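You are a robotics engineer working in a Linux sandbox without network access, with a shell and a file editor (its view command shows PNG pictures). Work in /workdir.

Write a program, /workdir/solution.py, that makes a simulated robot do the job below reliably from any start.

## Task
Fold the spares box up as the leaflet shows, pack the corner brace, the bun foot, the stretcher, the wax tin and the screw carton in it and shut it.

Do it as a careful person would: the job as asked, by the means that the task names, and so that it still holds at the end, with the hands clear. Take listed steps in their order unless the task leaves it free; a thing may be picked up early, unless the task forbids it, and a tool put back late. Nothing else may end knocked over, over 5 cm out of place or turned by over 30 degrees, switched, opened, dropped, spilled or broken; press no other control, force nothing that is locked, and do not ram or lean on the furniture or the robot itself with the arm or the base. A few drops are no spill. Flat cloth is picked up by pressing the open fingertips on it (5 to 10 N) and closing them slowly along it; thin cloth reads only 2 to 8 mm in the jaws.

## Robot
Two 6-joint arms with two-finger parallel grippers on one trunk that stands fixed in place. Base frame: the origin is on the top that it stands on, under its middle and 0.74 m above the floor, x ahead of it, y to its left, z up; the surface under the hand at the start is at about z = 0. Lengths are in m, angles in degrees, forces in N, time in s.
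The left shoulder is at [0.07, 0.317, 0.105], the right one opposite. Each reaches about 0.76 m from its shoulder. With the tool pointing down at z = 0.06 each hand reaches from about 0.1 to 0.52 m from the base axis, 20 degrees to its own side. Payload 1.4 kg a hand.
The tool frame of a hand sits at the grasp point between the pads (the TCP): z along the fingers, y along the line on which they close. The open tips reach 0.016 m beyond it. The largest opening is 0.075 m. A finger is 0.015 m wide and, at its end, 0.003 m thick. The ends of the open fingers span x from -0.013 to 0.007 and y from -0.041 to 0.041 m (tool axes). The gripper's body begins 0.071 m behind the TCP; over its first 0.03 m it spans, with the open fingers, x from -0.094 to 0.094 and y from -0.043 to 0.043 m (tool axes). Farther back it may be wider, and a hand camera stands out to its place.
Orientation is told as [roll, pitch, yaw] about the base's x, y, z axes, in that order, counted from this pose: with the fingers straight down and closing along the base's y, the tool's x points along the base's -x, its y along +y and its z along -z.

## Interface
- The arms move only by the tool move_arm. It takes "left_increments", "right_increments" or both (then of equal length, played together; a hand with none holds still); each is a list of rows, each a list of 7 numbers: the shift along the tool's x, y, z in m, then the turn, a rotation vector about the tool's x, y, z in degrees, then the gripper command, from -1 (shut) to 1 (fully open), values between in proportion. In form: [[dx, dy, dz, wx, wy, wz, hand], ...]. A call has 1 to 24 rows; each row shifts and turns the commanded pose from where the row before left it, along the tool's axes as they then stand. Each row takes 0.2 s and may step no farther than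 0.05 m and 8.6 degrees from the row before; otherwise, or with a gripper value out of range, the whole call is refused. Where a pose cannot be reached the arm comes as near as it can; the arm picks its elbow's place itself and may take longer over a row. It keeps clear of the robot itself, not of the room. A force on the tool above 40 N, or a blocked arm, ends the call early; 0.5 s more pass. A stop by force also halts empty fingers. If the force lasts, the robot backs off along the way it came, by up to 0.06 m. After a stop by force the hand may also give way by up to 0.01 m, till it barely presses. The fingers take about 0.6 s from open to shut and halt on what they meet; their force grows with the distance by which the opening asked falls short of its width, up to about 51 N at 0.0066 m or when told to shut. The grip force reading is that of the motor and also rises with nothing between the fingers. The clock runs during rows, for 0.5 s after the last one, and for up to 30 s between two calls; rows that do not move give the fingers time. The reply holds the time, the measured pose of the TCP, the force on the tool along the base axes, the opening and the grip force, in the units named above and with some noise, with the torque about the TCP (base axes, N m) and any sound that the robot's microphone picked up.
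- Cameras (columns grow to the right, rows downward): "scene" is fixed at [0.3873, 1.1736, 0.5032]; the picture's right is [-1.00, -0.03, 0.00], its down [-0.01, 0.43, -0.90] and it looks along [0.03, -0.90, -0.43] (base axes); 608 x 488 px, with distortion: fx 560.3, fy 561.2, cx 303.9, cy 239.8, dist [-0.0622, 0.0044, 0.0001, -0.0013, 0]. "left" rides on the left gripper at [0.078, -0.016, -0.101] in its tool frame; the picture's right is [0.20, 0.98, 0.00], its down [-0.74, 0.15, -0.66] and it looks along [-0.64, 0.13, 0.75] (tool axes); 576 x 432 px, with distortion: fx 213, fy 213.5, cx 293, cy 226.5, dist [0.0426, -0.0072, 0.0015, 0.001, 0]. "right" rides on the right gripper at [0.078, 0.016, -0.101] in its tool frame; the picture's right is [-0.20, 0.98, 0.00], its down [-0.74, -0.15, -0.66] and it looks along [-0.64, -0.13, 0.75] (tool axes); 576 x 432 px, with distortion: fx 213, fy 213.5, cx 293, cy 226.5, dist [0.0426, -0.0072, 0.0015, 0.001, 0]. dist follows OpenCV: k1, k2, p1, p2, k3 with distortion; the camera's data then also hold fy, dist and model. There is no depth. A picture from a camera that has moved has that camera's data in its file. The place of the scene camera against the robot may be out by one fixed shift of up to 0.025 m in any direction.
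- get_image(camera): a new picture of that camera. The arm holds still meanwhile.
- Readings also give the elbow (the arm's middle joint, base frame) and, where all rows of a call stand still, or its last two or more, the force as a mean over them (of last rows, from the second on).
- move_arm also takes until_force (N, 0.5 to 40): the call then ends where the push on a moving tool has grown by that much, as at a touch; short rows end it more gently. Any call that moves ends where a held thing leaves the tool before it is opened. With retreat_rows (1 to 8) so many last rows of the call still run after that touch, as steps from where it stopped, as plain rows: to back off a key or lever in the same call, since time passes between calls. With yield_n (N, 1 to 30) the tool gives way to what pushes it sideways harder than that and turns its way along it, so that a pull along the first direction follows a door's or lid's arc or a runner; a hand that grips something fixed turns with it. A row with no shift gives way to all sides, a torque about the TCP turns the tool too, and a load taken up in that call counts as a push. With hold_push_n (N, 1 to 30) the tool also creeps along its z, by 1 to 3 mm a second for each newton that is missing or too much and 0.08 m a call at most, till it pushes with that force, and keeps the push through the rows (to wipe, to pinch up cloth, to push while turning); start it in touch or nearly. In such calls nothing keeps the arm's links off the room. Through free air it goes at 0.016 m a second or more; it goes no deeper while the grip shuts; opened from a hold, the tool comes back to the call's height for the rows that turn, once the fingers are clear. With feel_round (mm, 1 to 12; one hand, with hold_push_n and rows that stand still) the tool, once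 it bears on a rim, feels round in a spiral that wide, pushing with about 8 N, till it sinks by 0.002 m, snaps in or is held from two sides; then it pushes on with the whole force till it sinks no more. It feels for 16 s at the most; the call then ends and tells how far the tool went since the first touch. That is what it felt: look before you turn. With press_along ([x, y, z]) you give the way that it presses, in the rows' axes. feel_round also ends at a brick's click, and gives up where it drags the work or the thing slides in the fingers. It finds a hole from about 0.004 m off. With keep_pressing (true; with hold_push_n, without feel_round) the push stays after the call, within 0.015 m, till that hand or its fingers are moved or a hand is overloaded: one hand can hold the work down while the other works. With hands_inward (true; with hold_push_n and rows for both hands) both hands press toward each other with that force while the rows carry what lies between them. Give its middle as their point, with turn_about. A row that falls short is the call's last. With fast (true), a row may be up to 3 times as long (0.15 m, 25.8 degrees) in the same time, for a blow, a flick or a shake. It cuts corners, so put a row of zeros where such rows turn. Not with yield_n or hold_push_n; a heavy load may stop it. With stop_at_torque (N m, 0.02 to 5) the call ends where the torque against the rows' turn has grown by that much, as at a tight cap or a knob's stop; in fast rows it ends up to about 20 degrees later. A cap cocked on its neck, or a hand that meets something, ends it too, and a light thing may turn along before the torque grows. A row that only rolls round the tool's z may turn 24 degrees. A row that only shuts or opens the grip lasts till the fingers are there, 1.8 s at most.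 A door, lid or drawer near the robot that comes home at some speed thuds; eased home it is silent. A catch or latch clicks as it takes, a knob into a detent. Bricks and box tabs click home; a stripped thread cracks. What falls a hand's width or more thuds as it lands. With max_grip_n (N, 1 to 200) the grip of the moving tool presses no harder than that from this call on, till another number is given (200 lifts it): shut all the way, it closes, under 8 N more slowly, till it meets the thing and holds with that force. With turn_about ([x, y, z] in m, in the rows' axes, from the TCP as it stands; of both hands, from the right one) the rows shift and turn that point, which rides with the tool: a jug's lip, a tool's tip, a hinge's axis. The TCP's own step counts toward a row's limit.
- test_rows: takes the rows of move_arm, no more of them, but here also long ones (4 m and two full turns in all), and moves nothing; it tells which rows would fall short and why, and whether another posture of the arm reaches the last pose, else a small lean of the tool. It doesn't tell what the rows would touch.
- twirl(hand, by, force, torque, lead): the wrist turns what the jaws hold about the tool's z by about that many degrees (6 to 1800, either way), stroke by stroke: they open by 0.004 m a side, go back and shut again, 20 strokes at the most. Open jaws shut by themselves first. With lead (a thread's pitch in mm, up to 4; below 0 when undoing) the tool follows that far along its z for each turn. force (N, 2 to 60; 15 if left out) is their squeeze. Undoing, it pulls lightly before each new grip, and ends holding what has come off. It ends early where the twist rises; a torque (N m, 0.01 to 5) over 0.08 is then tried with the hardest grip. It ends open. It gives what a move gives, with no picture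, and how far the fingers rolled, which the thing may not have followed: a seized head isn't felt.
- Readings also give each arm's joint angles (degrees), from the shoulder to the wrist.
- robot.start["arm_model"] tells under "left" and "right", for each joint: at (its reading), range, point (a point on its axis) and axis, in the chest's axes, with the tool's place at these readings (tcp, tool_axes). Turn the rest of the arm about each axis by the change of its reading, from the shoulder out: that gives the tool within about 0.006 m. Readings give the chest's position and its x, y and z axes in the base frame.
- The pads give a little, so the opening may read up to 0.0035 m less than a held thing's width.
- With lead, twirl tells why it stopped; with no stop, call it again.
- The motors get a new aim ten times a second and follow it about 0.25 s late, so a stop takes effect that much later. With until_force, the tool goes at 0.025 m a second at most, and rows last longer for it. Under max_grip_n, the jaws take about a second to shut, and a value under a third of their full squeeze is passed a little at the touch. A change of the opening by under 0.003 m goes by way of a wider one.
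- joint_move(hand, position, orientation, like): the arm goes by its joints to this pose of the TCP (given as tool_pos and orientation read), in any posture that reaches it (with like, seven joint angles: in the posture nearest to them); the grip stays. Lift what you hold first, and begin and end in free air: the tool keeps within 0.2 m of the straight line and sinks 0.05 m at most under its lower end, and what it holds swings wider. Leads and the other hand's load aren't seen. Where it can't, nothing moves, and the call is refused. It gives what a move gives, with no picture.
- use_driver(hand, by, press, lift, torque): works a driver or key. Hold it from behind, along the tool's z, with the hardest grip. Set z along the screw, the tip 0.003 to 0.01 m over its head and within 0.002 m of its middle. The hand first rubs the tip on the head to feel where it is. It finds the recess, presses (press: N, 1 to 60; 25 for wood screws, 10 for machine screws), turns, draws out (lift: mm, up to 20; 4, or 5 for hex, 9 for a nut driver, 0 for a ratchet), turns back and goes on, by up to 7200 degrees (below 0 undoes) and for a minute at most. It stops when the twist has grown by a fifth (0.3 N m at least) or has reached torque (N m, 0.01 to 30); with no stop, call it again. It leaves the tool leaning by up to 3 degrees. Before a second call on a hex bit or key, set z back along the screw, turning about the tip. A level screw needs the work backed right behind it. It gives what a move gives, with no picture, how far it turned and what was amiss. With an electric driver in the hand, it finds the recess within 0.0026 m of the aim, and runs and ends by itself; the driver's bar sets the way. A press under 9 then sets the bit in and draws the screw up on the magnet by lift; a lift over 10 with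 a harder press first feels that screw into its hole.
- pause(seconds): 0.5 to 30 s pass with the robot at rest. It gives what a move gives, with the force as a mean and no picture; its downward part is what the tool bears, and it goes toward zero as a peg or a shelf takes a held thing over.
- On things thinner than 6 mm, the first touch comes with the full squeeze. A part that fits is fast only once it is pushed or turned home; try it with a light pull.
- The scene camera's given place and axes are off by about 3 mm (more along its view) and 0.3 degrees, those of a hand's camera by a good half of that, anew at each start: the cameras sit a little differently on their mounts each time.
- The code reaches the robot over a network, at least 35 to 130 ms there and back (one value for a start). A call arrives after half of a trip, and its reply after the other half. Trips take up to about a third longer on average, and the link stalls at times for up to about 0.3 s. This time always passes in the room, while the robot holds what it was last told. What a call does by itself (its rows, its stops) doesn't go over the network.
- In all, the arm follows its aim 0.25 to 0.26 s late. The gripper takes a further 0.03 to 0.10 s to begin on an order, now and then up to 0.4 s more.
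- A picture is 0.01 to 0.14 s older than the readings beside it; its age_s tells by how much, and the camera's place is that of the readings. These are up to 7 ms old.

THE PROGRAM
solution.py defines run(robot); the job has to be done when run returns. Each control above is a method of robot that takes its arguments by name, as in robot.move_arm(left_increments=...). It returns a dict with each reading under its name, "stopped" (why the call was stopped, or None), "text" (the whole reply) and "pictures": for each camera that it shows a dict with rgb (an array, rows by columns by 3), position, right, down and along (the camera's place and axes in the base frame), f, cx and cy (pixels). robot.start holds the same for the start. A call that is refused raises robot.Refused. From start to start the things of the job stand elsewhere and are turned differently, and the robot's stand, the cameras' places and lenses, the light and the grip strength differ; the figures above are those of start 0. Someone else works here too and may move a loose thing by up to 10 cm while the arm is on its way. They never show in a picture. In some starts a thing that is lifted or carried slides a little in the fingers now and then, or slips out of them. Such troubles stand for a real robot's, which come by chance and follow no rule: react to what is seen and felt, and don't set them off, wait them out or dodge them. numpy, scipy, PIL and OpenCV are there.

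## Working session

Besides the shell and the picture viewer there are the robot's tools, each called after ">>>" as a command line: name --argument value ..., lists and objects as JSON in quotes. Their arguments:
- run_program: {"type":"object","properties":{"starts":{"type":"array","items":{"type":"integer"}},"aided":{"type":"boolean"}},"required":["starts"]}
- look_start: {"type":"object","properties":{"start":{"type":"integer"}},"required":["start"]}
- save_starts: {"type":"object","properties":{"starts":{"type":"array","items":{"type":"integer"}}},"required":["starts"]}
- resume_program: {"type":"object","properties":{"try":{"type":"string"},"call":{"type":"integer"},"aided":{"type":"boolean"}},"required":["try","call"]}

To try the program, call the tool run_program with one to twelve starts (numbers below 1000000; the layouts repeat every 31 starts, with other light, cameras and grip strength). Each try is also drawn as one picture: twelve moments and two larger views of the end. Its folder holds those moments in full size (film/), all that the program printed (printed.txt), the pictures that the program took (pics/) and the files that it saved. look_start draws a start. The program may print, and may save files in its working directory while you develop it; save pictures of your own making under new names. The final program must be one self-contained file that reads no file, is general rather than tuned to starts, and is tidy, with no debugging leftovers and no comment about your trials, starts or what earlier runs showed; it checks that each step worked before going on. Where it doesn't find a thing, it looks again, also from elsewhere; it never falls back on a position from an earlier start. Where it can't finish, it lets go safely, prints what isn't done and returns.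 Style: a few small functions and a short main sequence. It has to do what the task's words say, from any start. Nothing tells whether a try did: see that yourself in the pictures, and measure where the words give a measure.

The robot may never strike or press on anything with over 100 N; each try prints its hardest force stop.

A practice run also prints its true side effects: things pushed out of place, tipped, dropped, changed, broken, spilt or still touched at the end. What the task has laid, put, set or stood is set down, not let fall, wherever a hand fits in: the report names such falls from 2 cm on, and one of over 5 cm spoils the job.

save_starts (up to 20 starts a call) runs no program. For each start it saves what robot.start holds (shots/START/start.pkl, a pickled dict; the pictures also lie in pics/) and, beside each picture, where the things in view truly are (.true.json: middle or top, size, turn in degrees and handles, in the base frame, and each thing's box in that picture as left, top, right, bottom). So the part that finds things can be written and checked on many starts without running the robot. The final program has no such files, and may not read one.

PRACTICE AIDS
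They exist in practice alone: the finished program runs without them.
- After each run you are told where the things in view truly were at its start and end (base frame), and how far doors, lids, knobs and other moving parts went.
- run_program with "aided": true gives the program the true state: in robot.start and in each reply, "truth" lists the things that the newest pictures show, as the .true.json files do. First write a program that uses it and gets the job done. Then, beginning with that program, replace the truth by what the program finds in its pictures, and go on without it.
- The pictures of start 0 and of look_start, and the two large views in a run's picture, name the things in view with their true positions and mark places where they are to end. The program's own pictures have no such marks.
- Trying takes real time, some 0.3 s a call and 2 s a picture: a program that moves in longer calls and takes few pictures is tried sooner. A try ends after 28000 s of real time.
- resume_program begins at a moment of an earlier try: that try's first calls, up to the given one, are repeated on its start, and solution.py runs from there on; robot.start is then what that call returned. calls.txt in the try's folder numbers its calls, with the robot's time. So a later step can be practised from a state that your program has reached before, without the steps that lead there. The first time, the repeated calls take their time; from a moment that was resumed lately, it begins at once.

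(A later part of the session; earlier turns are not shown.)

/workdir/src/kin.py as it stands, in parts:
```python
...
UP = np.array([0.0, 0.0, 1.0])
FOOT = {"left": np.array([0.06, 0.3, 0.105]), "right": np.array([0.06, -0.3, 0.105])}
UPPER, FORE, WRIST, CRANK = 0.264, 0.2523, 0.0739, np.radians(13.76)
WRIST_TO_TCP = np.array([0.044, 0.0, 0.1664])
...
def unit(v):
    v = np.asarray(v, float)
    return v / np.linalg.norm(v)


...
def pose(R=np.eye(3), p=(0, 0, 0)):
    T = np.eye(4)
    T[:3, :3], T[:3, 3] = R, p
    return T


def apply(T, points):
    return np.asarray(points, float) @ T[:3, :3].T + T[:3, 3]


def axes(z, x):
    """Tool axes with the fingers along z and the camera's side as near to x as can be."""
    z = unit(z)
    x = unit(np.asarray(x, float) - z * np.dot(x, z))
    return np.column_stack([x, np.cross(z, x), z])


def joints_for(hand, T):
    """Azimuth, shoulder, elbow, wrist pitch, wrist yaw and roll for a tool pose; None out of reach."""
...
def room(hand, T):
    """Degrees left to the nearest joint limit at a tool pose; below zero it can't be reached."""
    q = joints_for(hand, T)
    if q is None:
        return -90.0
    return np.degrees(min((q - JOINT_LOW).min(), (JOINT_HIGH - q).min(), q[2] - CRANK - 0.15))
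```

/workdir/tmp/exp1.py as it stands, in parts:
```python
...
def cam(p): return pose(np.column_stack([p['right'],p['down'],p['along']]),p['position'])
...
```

View /workdir/tmp/a.png

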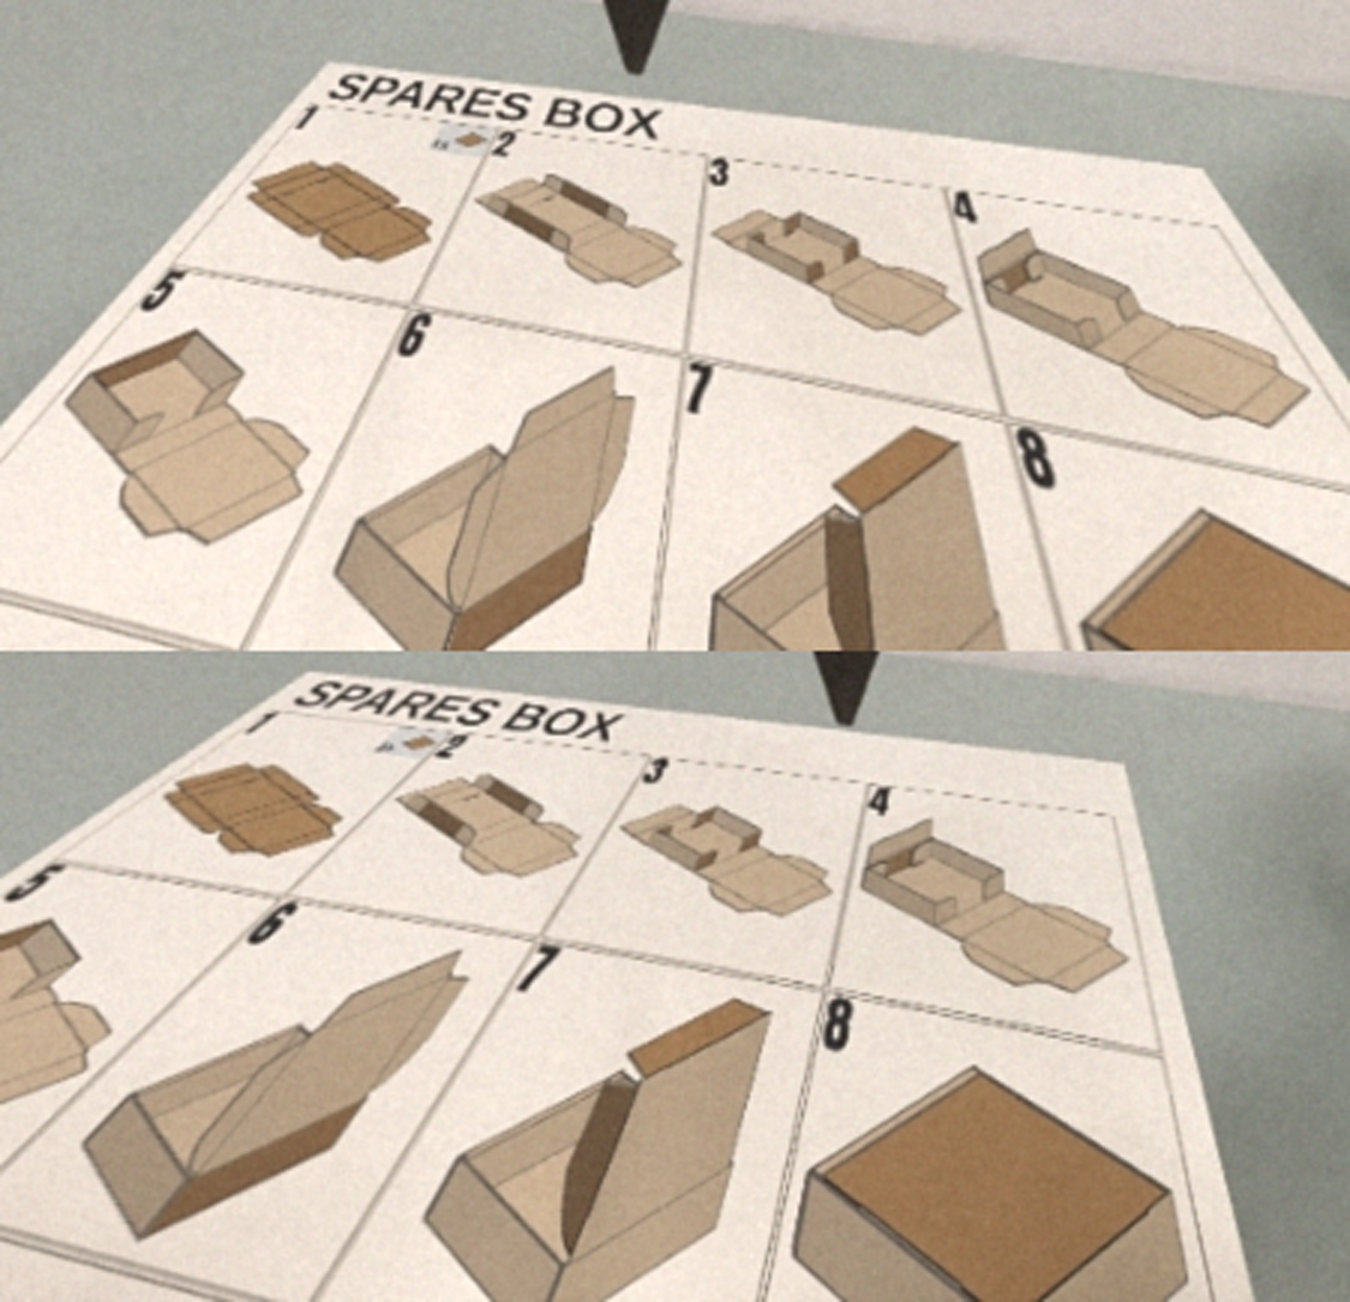

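```bash
cd /workdir; cat > src/cam.py <<'E'


class View:
    """A picture with its lens and the camera's pose."""

    def __init__(self, picture):
        self.rgb = np.asarray(picture["rgb"], np.uint8)
        self.K = np.array([[picture["f"], 0, picture["cx"]], [0, picture.get("fy", picture["f"]), picture["cy"]], [0, 0, 1.0]])
        self.dist = np.array(picture.get("dist", np.zeros(5)), float)
        R = Rot.from_matrix(np.column_stack([picture["right"], picture["down"], picture["along"]])).as_matrix()
        self.T = pose(R, picture["position"])

    def project(self, points, T=None):
        """Pixels of points in the base frame; far outside the picture for what the lens can't see."""
        T = self.T if T is None else T
        c = (np.asarray(points, float) - T[:3, 3]) @ T[:3, :3]
        depth = np.maximum(c[..., 2], 1e-4)
        x, y = c[..., 0] / depth, c[..., 1] / depth
        k1, k2, p1, p2, k3 = self.dist
        r2 = np.minimum(x * x + y * y, 3.2)
        scale = 1 + r2 * (k1 + r2 * (k2 + r2 * k3))
        x, y = np.clip(x, -4, 4), np.clip(y, -4, 4)
        u = x * scale + 2 * p1 * x * y + p2 * (r2 + 2 * x * x)
        v = y * scale + p1 * (r2 + 2 * y * y) + 2 * p2 * x * y
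        return np.stack([self.K[0, 0] * u + self.K[0, 2], self.K[1, 1] * v + self.K[1, 2]], -1)

    def on_plane(self, pixels, z=0.0):
        """Points at height z that these pixels show."""
        xy = cv2.undistortPoints(np.asarray(pixels, float).reshape(-1, 1, 2), self.K, self.dist)[:, 0]
        rays = np.column_stack([xy, np.ones(len(xy))]) @ self.T[:3, :3].T
        return self.T[:3, 3] + rays * ((z - self.T[2, 3]) / np.minimum(rays[:, 2:], -1e-3))
E
cat > tmp/t.py <<'E'
exec(open('src/kin.py').read()+open('src/cam.py').read())
import pickle
log=pickle.load(open('runs/003_start0/log.pkl','rb'))
a=np.radians(146.8)
B=pose(np.column_stack([[-np.cos(a),-np.sin(a),0],[np.sin(a),-np.cos(a),0],UP]),[0.3218,0.3472,0])
u,v=np.meshgrid(np.arange(-180,180),np.arange(220,-360,-1))
P=apply(B,np.stack([u/1000,v/1000,0*u+0.003],-1))
ims=[]
for i in [0,3,6,8,10,11,13,1]:
    c,p=list(log[i]['pictures'].items())[0]
    V=View(p); px=V.project(P).astype(np.float32)
    im=cv2.remap(V.rgb[...,::-1],px[...,0],px[...,1],cv2.INTER_LINEAR)
    for x in [-153,-101.5,101.5,153]: cv2.line(im,(int(x+180),0),(int(x+180),580),(255,0,0),1)
    for y in [192,84,-84,-135,-292,-335]: cv2.line(im,(0,220-y),(360,220-y),(255,0,0),1)
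    ims.append(im)
cv2.imwrite('tmp/a.png',np.vstack([np.hstack(ims[:4]),np.hstack(ims[4:])]))
E
python3 tmp/t.py
```

```text
(no output)
```

View /workdir/tmp/a.png

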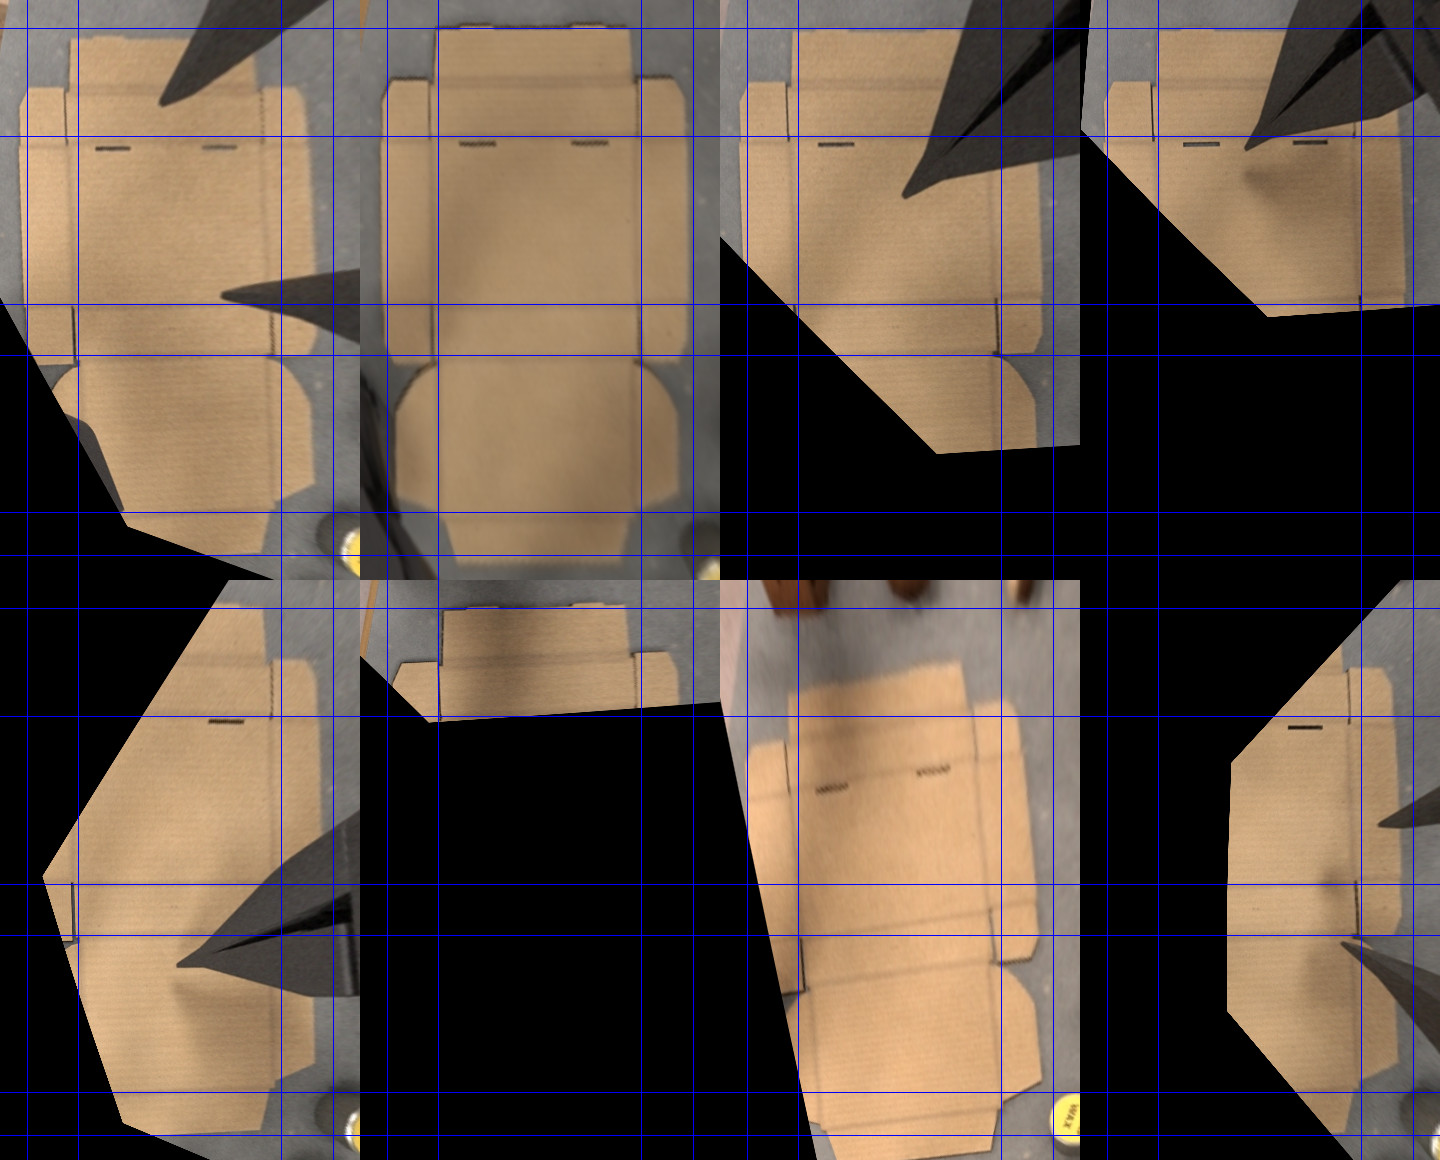

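```bash
cd /workdir; cat > tmp/fit0.py <<'E'
exec(open('src/kin.py').read()+open('src/cam.py').read())
import pickle
from scipy.optimize import least_squares
from scipy.ndimage import map_coordinates
HALF=[(0,-336),(85,-336),(94,-292),(97,-292),(97,-283),(138,-265),(138,-185),(125,-160),(112,-147),(100,-137),(103,-138.7),(140,-138.7),(152,-120),(153,-80),(153,80),(152,120),(140,138.7),(103,138.7),(98,142),(97,192.5),(72,192.5),(70,196),(42,196),(40,192.5),(0,192.5)]
def outline(H=HALF,step=6):
    P=np.array(H+[(-a,b) for a,b in H[::-1]],float); pts=[];nn=[]
    for a,b in zip(P[:-1],P[1:]):
        L=np.linalg.norm(b-a)
        if L<8: continue
        n=max(1,int(L/step)); t=(np.arange(n)+.5)/n
        pts+=list(a+(b-a)*t[:,None]); nn+=[np.array([b[1]-a[1],a[0]-b[0]])/L]*n
    pts=np.array(pts)/1000
    return np.c_[pts,np.full(len(pts),0.003)],np.c_[nn,np.zeros(len(pts))]
def small(x): return pose(Rot.from_rotvec(x[:3]).as_matrix(),x[3:6])
def fit(V,B,T0,H=HALF):
    P,N=outline(H); P=apply(B,P); N=N@B[:3,:3].T
    f=V.rgb.astype(np.float32); g=cv2.GaussianBlur(f,(0,0),0.8)
    ch=(g[...,0]-g[...,2])
    lum=g.mean(2)
    T=T0.copy(); h,w=lum.shape
    for rng in [30,30,20,12,8,5,4,3]:
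        px=V.project(P,T); tn=V.project(P+np.cross(UP,N)*0.001,T)-px; n=np.c_[tn[:,1],-tn[:,0]]; n/=np.linalg.norm(n,axis=1)[:,None]+1e-9
        n*=np.sign(((V.project(P+N*0.001,T)-px)*n).sum(1))[:,None]
        s=np.arange(-rng-2,rng+2.1,0.5); q=px[:,None]+n[:,None]*s[:,None]
        c=map_coordinates(ch,[q[...,1],q[...,0]],order=1,mode='nearest'); l=map_coordinates(lum,[q[...,1],q[...,0]],order=1,mode='nearest')
        d=c[:,:-4]-c[:,4:]; k=np.clip(d[:,2:-2].argmax(1)+2,1,d.shape[1]-2); i=np.arange(len(k))
        off=s[k+2]+0.25*(d[i,k+1]-d[i,k-1])/(2*d[i,k]-d[i,k+1]-d[i,k-1]+1e-6).clip(1e-3)
        ok=(d[i,k]>12)&(px[:,0]>4)&(px[:,0]<w-5)&(px[:,1]>4)&(px[:,1]<h-5)&(abs(off)<rng)&(l[i,np.minimum(k+10,len(s)-1)]>(62 if rng>5 else 0))
        tg=px+n*off[:,None]
        def res(x): return np.r_[((V.project(P[ok],T0@small(x))-tg[ok])*n[ok]).sum(1),x[:3]/0.1,x[3:]/0.02]
        r=least_squares(res,np.zeros(6),loss='cauchy',f_scale=max(0.5,rng/6),x_scale=[1,1,1,.3,.3,.3]); T=T0@small(r.x)
    return T,ok.sum(),np.median(abs(r.fun[:-6]))
a=np.radians(146.8)
B=pose(np.column_stack([[-np.cos(a),-np.sin(a),0],[np.sin(a),-np.cos(a),0],UP]),[0.3218,0.3472,0])
if __name__=='__main__':
  log=pickle.load(open('runs/003_start0/log.pkl','rb'))
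  S=2.5
  u,v=np.meshgrid(np.arange(-170,170,1/S),np.arange(210,-350,-1/S))
  P=apply(B,np.stack([u/1000,v/1000,0*u+0.003],-1))
  ims=[];W=[]
  for i in [0,3,6,8,10,11,13,1]:
    c,p=list(log[i]['pictures'].items())[0]
    V=View(p); T,n,e=fit(V,B,V.T); print(c,n,round(e,2),((T[:3,3]-V.T[:3,3])*1000).round(1),Rot.from_matrix(T[:3,:3]@V.T[:3,:3].T).as_rotvec(degrees=True).round(2))
    px=V.project(P,T).astype(np.float32)
    im=cv2.remap(V.rgb[...,::-1],px[...,0],px[...,1],cv2.INTER_CUBIC)
    ims.append(im)
    m=cv2.erode((cv2.medianBlur(im,21).mean(2)>70).astype(np.uint8),np.ones((25,25)))
    d=np.linalg.norm(P-T[:3,3],axis=2); W.append(m*(V.K[0,0]*T[2,3]/d**2/1000)**3+1e-9)
  W=np.array(W)[...,None]; im=((np.array(ims)*W).sum(0)/W.sum(0)).astype(np.uint8)
  for a,b in HALF+[(-a,b) for a,b in HALF]: cv2.circle(im,(int((a+170)*S),int((210-b)*S)),2,(255,0,0),-1)
  cv2.imwrite('tmp/a.png',im)
E
python3 tmp/fit0.py
```

```text
left 183 0.24 [-1.3  5.4 -1.8] [-0.17 -1.98 -1.7 ]
scene 251 0.2 [ 9.6 -7.2  2.3] [ 0.26 -0.13 -0.34]
left 120 0.18 [-4.7  4.9 -2.2] [-0.83 -2.11 -2.02]
left 73 0.19 [  0.4 -11.2   2.4] [ 1.11 -0.79 -0.1 ]
left 88 0.24 [-0.5  2.7 -0.9] [-0.69 -0.82 -1.9 ]
left 68 0.26 [ 2.9 13.9  9.5] [-1.28  0.89 -2.05]
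right 189 0.25 [-14.4   6.5   7.9] [ 1.89  1.33 -5.57]
left 84 0.26 [ 2.2 -5.7 -3. ] [ 0.12 -1.75 -0.65]
```

View /workdir/tmp/a.png

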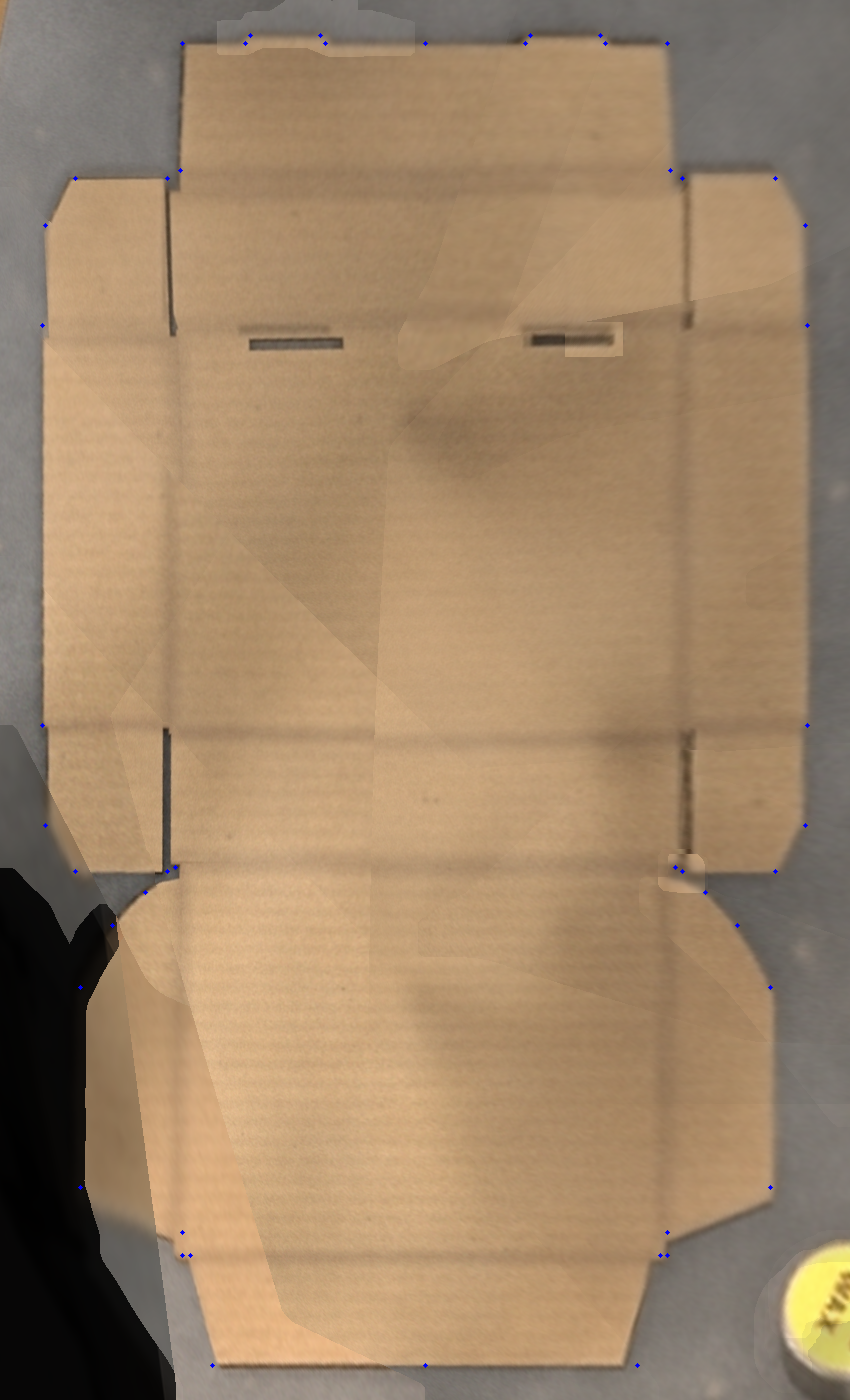

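```bash
cd /workdir; cat >> src/kin.py <<'E'


def chain(hand, q):
    """Tool pose at these joint angles, with a point on each joint's axis and the axes."""
    out = np.array([np.cos(q[0]), np.sin(q[0]), 0])
    side = np.array([-out[1], out[0], 0])
    lean = np.cumsum(q[1:4]) - [0, CRANK, 0]
    links = np.outer(np.sin(lean), out) + np.outer(np.cos(lean), UP)
    points = FOOT[hand] + np.cumsum([0 * out, 0.02 * out, *(links * [[UPPER], [FORE], [WRIST]]), 0 * out], axis=0)
    x0 = out * np.cos(lean[2]) - UP * np.sin(lean[2])
    z = links[2] * np.cos(q[4]) + side * np.sin(q[4])
    y0 = side * np.cos(q[4]) - links[2] * np.sin(q[4])
    R = np.column_stack([x0 * np.cos(q[5]) + y0 * np.sin(q[5]), y0 * np.cos(q[5]) - x0 * np.sin(q[5]), z])
    return pose(R, points[5] + R @ WRIST_TO_TCP), points, np.array([UP, side, side, side, -x0, z])
E
cat > tmp/exp2.py <<'E'
import pickle, os, time
DOWN = np.diag([-1., 1, -1])
def tool(r,h): return pose(Rot.from_euler('xyz',r[h+'_orientation'],degrees=True).as_matrix()@DOWN, r[h+'_tool_pos'])
def run(robot):
    s=robot.start
    cmd={h:tool(s,h) for h in FOOT}; home=dict(cmd)
    X={h:np.linalg.inv(cmd[h])@View(s['pictures'][h]).T for h in FOOT}
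    tr={t['name']:t for t in s['truth']}
    a=np.radians(tr['spares box']['yaw'])
    B=pose(np.column_stack([[-np.cos(a),-np.sin(a),0],[np.sin(a),-np.cos(a),0],UP]),tr['spares box']['centre'][:2]+[0])
    Bi=np.linalg.inv(B)
    log=[]
    HP=np.array([[0,0,.016],[.1,0,-.12],[-.044,0,-.166],[-.09,.05,-.08],[-.09,-.05,-.08],[-.12,0,-.166]])
    def free(h,q):
        T,pts,_=chain(h,q)
        P=apply(Bi,np.vstack([apply(T,HP),pts[3]]))
        Pw=apply(B,P)
        return ((P[:,2]>0.07)&((P[:,0]<0.08+0.25*P[:,2])|(P[:,2]>0.35)|(Pw[:,1]<-0.17))&(np.hypot(Pw[:,0],Pw[:,1])>0.12)&(np.hypot(Pw[:,0]-.06,abs(Pw[:,1])-.3)>0.14)).all()
    def go(h,q1,g=-1):
        q0=joints_for(h,cmd[h]); n=1
        while True:
            Ts=[cmd[h]]+[chain(h,q0+(q1-q0)*i/n)[0] for i in range(1,n+1)]
            D=[np.linalg.inv(a)@b for a,b in zip(Ts,Ts[1:])]
            rr=np.array([[*d[:3,3],*Rot.from_matrix(d[:3,:3]).as_rotvec(degrees=True),g] for d in D])
            if np.linalg.norm(rr[:,:3],axis=1).max()<0.04 and np.linalg.norm(rr[:,3:6],axis=1).max()<8: break
            n+=1
        for i in range(0,len(rr),24): r=robot.move_arm(**{h+'_increments':rr[i:i+24].tolist()})
        cmd[h]=Ts[-1]
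        if r['stopped'] or 'reach' in r['text']: print(r['stopped'],[l for l in r['text'].split('\n') if 'reach' in l]); cmd[h]=tool(r,h)
    rng=np.random.default_rng(int(s['pictures']['scene']['position'][0]*1000)%1000)
    t0=time.time()
    for h,N in [('left',26),('right',20)]:
        for k in range(N):
            for it in range(20000):
                tgt=apply(B,[rng.uniform(-.05,.05),rng.uniform(-.2,.1),0])
                p=apply(B,[rng.uniform(-.15,.12),rng.uniform(-.35,.25),rng.uniform(.09,.35)])
                T=pose(Rot.random(random_state=rng).as_matrix(),p)
                if T[2,2]>-0.2 or room(h,T)<8: continue
                C=T@X[h]
                if unit(tgt-C[:3,3])@unit(C[:3,2]-0.3*C[:3,1])<0.93: continue
                q=joints_for(h,T); q0=joints_for(h,cmd[h])
                if all(free(h,q0+(q-q0)*t) for t in np.linspace(0.15,1,10)): break
            else: continue
            go(h,q); robot.pause(seconds=0.5)
            r=robot.get_image(camera=h); r['cmd']=dict(cmd); r['hand']=h; log.append(r)
        if h=='left':
            go(h,np.radians([70,-10,90,70,0,0])); r=robot.get_image(camera='scene'); r['hand']='scene'; log.append(r)
    print(time.time()-t0,[k for k in log[0]])
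    pickle.dump((s,B,log),open('log.pkl','wb'))
E
cat src/kin.py src/cam.py tmp/exp2.py > solution.py; python3 -c "
exec(open('solution.py').read())
q=np.array([.3,.2,1.7,.5,.4,.7]);T,p,a=chain('left',q);print(joints_for('left',T)-q)
for i in range(6):
    d=np.zeros(6);d[i]=1e-5;T2=chain('left',q+d)[0];print(((T2[:3,3]-T[:3,3])/1e-5-np.cross(a[i],T[:3,3]-p[i])).round(4),(Rot.from_matrix(T2[:3,:3]@T[:3,:3].T).as_rotvec()/1e-5-a[i]).round(4))
"
```

```text
[ 1.11022302e-16  5.55111512e-17  0.00000000e+00 -2.77555756e-16
  0.00000000e+00  0.00000000e+00]
[-0. -0.  0.] [-0. -0. -0.]
[-0. -0. -0.] [-0.  0. -0.]
[-0. -0.  0.] [-0.  0. -0.]
[-0. -0.  0.] [-0.  0. -0.]
[-0. -0.  0.] [-0.  0. -0.]
[ 0. -0.  0.] [-0. -0.  0.]
```

>>> run_program --starts '[0]' --aided true

```text
start 0: the program ran to its end; ended at 101 s after 81 calls; force stops 0; side effects: none; picture: runs/004_start0/film.png
truly, at the start (base frame, m): spares box middle [0.322, 0.347, 0.002], turned 147.0 degrees; corner brace middle [0.435, 0.632, 0.016], turned -178.0 degrees; spares box inside top [0.321, 0.346, 0.003], turned 147.0 degrees; bun foot middle [0.523, 0.565, 0.014], turned -6.0 degrees; stretcher middle [0.657, 0.497, 0.011], turned -155.0 degrees; wax tin middle [0.284, -0.018, 0.011], turned -149.0 degrees; screw carton middle [0.14, -0.204, 0.013], turned -78.0 degrees; spares box right front ear middle [0.275, 0.509, 0.002], turned to -0.0 degrees (shut 90.0, open 0.0); spares box right side middle [0.215, 0.417, 0.002], turned to 0.0 degrees (shut 90.0, open 0.0); spares box right back ear middle [0.156, 0.325, 0.002], turned to 0.0 degrees (shut 90.0, open 0.0); tape measure middle [0.198, -0.071, 0.019], turned -49.0 degrees; spares box front wall middle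 [0.382, 0.439, 0.002], turned to -0.0 degrees (shut 90.0, open 0.0); spares box wall top middle [0.397, 0.463, 0.002], turned to -0.0 degrees (shut 90.0, open 0.0); spares box inner wall middle [0.413, 0.487, 0.002], turned to -0.0 degrees (shut 90.0, open 0.0); spares box back wall middle [0.262, 0.255, 0.002], turned to -0.0 degrees (shut 90.0, open 0.0); spares box right lid wing middle [0.105, 0.229, 0.002], turned to 0.0 degrees (shut 90.0, open 0.0)
truly, at the end (base frame, m): spares box middle [0.322, 0.347, 0.002], turned 147.0 degrees; corner brace middle [0.435, 0.632, 0.016], turned -178.0 degrees; spares box inside top [0.321, 0.346, 0.003], turned 147.0 degrees; bun foot middle [0.523, 0.565, 0.014], turned -6.0 degrees; stretcher middle [0.657, 0.497, 0.011], turned -155.0 degrees; wax tin middle [0.284, -0.018, 0.011], turned -149.0 degrees; screw carton middle [0.14, -0.204, 0.013], turned -78.0 degrees; tape measure middle [0.198, -0.071, 0.019], turned -49.0 degrees; spares box right front ear middle [0.275, 0.509, 0.002], turned to -0.0 degrees (shut 90.0, open 0.0); spares box right side middle [0.215, 0.417, 0.002], turned to 0.0 degrees (shut 90.0, open 0.0); spares box right back ear middle [0.156, 0.325, 0.002], turned to 0.0 degrees (shut 90.0, open 0.0); spares box front wall middle [0.382, 0.439, 0.002], turned to -0.0 degrees (shut 90.0, open 0.0); spares box wall top middle [0.397, 0.463, 0.002], turned to -0.0 degrees (shut 90.0, open 0.0); spares box inner wall middle [0.413, 0.487, 0.002], turned to -0.0 degrees (shut 90.0, open 0.0); spares box left lid wing middle [0.3, 0.101, 0.002], turned to 0.0 degrees (shut 90.0, open 0.0); spares box lid flap middle [0.15, 0.084, 0.002], turned to 0.0 degrees (shut 90.0, open 0.0)
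truly, parts that move: spares box right front ear turns from 90 (shut) to 0 (open) degrees: -0 at the start, -0 to -0 on the way, -0 at the end; spares box right side turns from 90 (shut) to 0 (open) degrees: 0 at the start, 0 to 0 on the way, 0 at the end; spares box right back ear turns from 90 (shut) to 0 (open) degrees: 0 at the start, 0 to 0 on the way, 0 at the end; spares box front wall turns from 90 (shut) to 0 (open) degrees: -0 at the start, -0 to -0 on the way, -0 at the end; spares box wall top turns from 90 (shut) to 0 (open) degrees: -0 at the start, -0 to -0 on the way, -0 at the end; spares box inner wall turns from 90 (shut) to 0 (open) degrees: -0 at the start, -0 to -0 on the way, -0 at the end; spares box back wall turns from 90 (shut) to 0 (open) degrees: -0 at the start, -0 to -0 on the way, -0 at the end; spares box right lid wing turns from 90 (shut) to 0 (open) degrees: 0 at the start, 0 to 0 on the way, 0 at the end
91.09902119636536 ['stopped', 'text', 'taken', 'truth', 'pictures', 'cmd', 'hand']
```

```bash
cd /workdir; cat > tmp/fit1.py <<'E'
__name__='x'
exec(open('tmp/fit0.py').read())
HALF=[(0,-336),(81,-336),(92,-292),(97,-292),(97,-286.5),(138,-270),(138,-192),(126,-163),(113,-148),(100,-138),(103,-138.7),(141,-138.7),(151,-120),(153,-80),(153,80),(151,120),(141,138.7),(103,138.7),(98,142),(97,192.5),(72,192.5),(70,196),(42,196),(40,192.5),(0,192.5)]
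s,_,log=pickle.load(open('runs/004_start0/log.pkl','rb'))
S=2.5
u,v=np.meshgrid(np.arange(-170,170,1/S),np.arange(210,-350,-1/S))
P=apply(B,np.stack([u/1000,v/1000,0*u+0.003],-1))
acc=0;W=0
for r in log:
    c,p=list(r['pictures'].items())[0]
    V=View(p); T,n,e=fit(V,B,V.T,HALF)
    q=np.degrees(joints_for(c,r['cmd'][c])).round() if c!='scene' else ''
    print(c,n,round(e,2),((T[:3,3]-V.T[:3,3])*1000).round(1),Rot.from_matrix(T[:3,:3]@V.T[:3,:3].T).as_rotvec(degrees=True).round(2),q)
    px=V.project(P,T).astype(np.float32)
    im=cv2.remap(V.rgb[...,::-1],px[...,0],px[...,1],cv2.INTER_CUBIC)
    m=cv2.erode((cv2.medianBlur(im,21).mean(2)>70).astype(np.uint8),np.ones((25,25)))
    d=np.linalg.norm(P-T[:3,3],axis=2); w=(m*(V.K[0,0]*T[2,3]/d**2/1000)**3*(n>130)+1e-9)[...,None]
    acc=acc+im*w;W=W+w
im=(acc/W).astype(np.uint8); cv2.imwrite('tmp/blank.png',im)
for a,b in HALF+[(-a,b) for a,b in HALF]: cv2.circle(im,(int((a+170)*S),int((210-b)*S)),2,(255,0,0),-1)
cv2.imwrite('tmp/a.png',im)
E
python3 tmp/fit1.py
```

```text
left 161 0.21 [ 1.   1.3 -1.3] [-0.66 -2.12 -1.38] [ 22. -13. 122.  73. -11.  92.]
left 144 0.24 [2.2 3.5 1.2] [-0.09 -1.64 -2.07] [ 22. -12. 101.  77. -10.  71.]
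left 106 0.26 [-2.8 -1.9  0.5] [ 0.13 -0.77 -1.39] [  2.   4.  98.  67.  11. -18.]
left 101 0.22 [ -0.1 -13.1   4.7] [ 2.19 -0.73 -0.1 ] [ 20. -13. 121.  44. -13.  32.]
left 103 0.3 [-12.   -1.3   3.4] [-0.74 -1.42 -1.96] [ 10.   5. 101.  70.  23. -58.]
left 90 0.16 [-26.2  -5.1  -2.9] [ 0.99 -2.76 -3.56] [ 14. -28. 129.  45.  14. -87.]
left 175 0.25 [-8.9  1.1 -2.9] [ 0.31 -0.25 -1.65] [ -58.    2.  100.   77.   23. -102.]
left 160 0.42 [-9.8  1.3 -2.6] [-0.34 -2.09 -1.74] [-22. -13. 112.  74.  -7. -62.]
left 106 0.16 [-4.  -1.4  2.3] [-0.1  -0.73 -1.91] [ 15.  -8. 118.  62.   3. -68.]
left 88 0.2 [-32.6 -22.1 -18.8] [ 5.95 -6.31 -1.99] [ 62.   9.  89.  78. -33. -30.]
left 96 0.3 [-5.5 -5.6  0.4] [ 0.75 -0.48 -1.05] [  4. -16. 121.  48.  27. -20.]
left 127 0.18 [-8.2 -1.1  2.8] [ 0.36 -1.36 -1.83] [ 26. -13. 121.  45. -18. -98.]
left 95 0.18 [-27.   -5.4  -9.4] [ 2.01 -4.18 -3.08] [ 32.  -5.  92.  74.  -2. -37.]
left 88 0.26 [-1.5 -7.7 -5.1] [ 1.76 -0.81 -0.51] [  5.   6. 101.  54.  18. -29.]
left 100 0.15 [  2.5 -21.7   2.7] [ 3.19 -0.72 -0.19] [ 18.  -9.  92.  74. -10.  18.]
left 180 0.3 [-0.  -8.3 -2.4] [ 0.34  0.73 -0.78] [-46. -11. 114.  79.  43.  91.]
left 114 0.23 [ 4.6  4.1 -1.2] [ 0.06 -2.32 -2.27] [ 20. -30. 136.  53. -33.  60.]
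left 111 0.26 [-0.3  5.7 -5. ] [-0.25 -3.13 -1.62] [ 22.   3. 108.  76. -36.  37.]
left 118 0.22 [-2.2 -0.8 -0.4] [-0.65 -0.14 -1.36] [-16.  -3. 112.  70.  39.  57.]
left 113 0.31 [-1.3 -2.5 -0.8] [-0.84 -0.28 -1.18] [-40.  -2. 121.  67.  21.  79.]
left 117 0.19 [ 6.7 -0.3 -0.7] [-0.53 -1.86 -2.34] [ 12.  -7. 109.  70. -25.  86.]
left 90 0.25 [-14.1  -1.5   3.7] [ 0.31 -2.36 -2.13] [ 35.  -1. 102.  63. -15. -81.]
left 186 0.25 [2.5 2.1 0. ] [-0.6  -2.3  -1.33] [ 25.  13.  96.  79. -14. 108.]
left 182 0.26 [1.3 1.9 1.3] [-0.44 -1.98 -1.5 ] [ 24.   1. 104.  73. -14. 107.]
left 83 0.31 [  3.4 -13.5  12.9] [ 2.33  0.83 -0.76] [ 16. -19. 132.  34.  10. 100.]
left 127 0.32 [ 1.4  4.1 -1.2] [-0.3  -2.13 -1.91] [ 28.  11.  94.  75. -16.  67.]
scene 252 0.17 [10.  -7.6  1.9] [ 0.24 -0.12 -0.38] 
```

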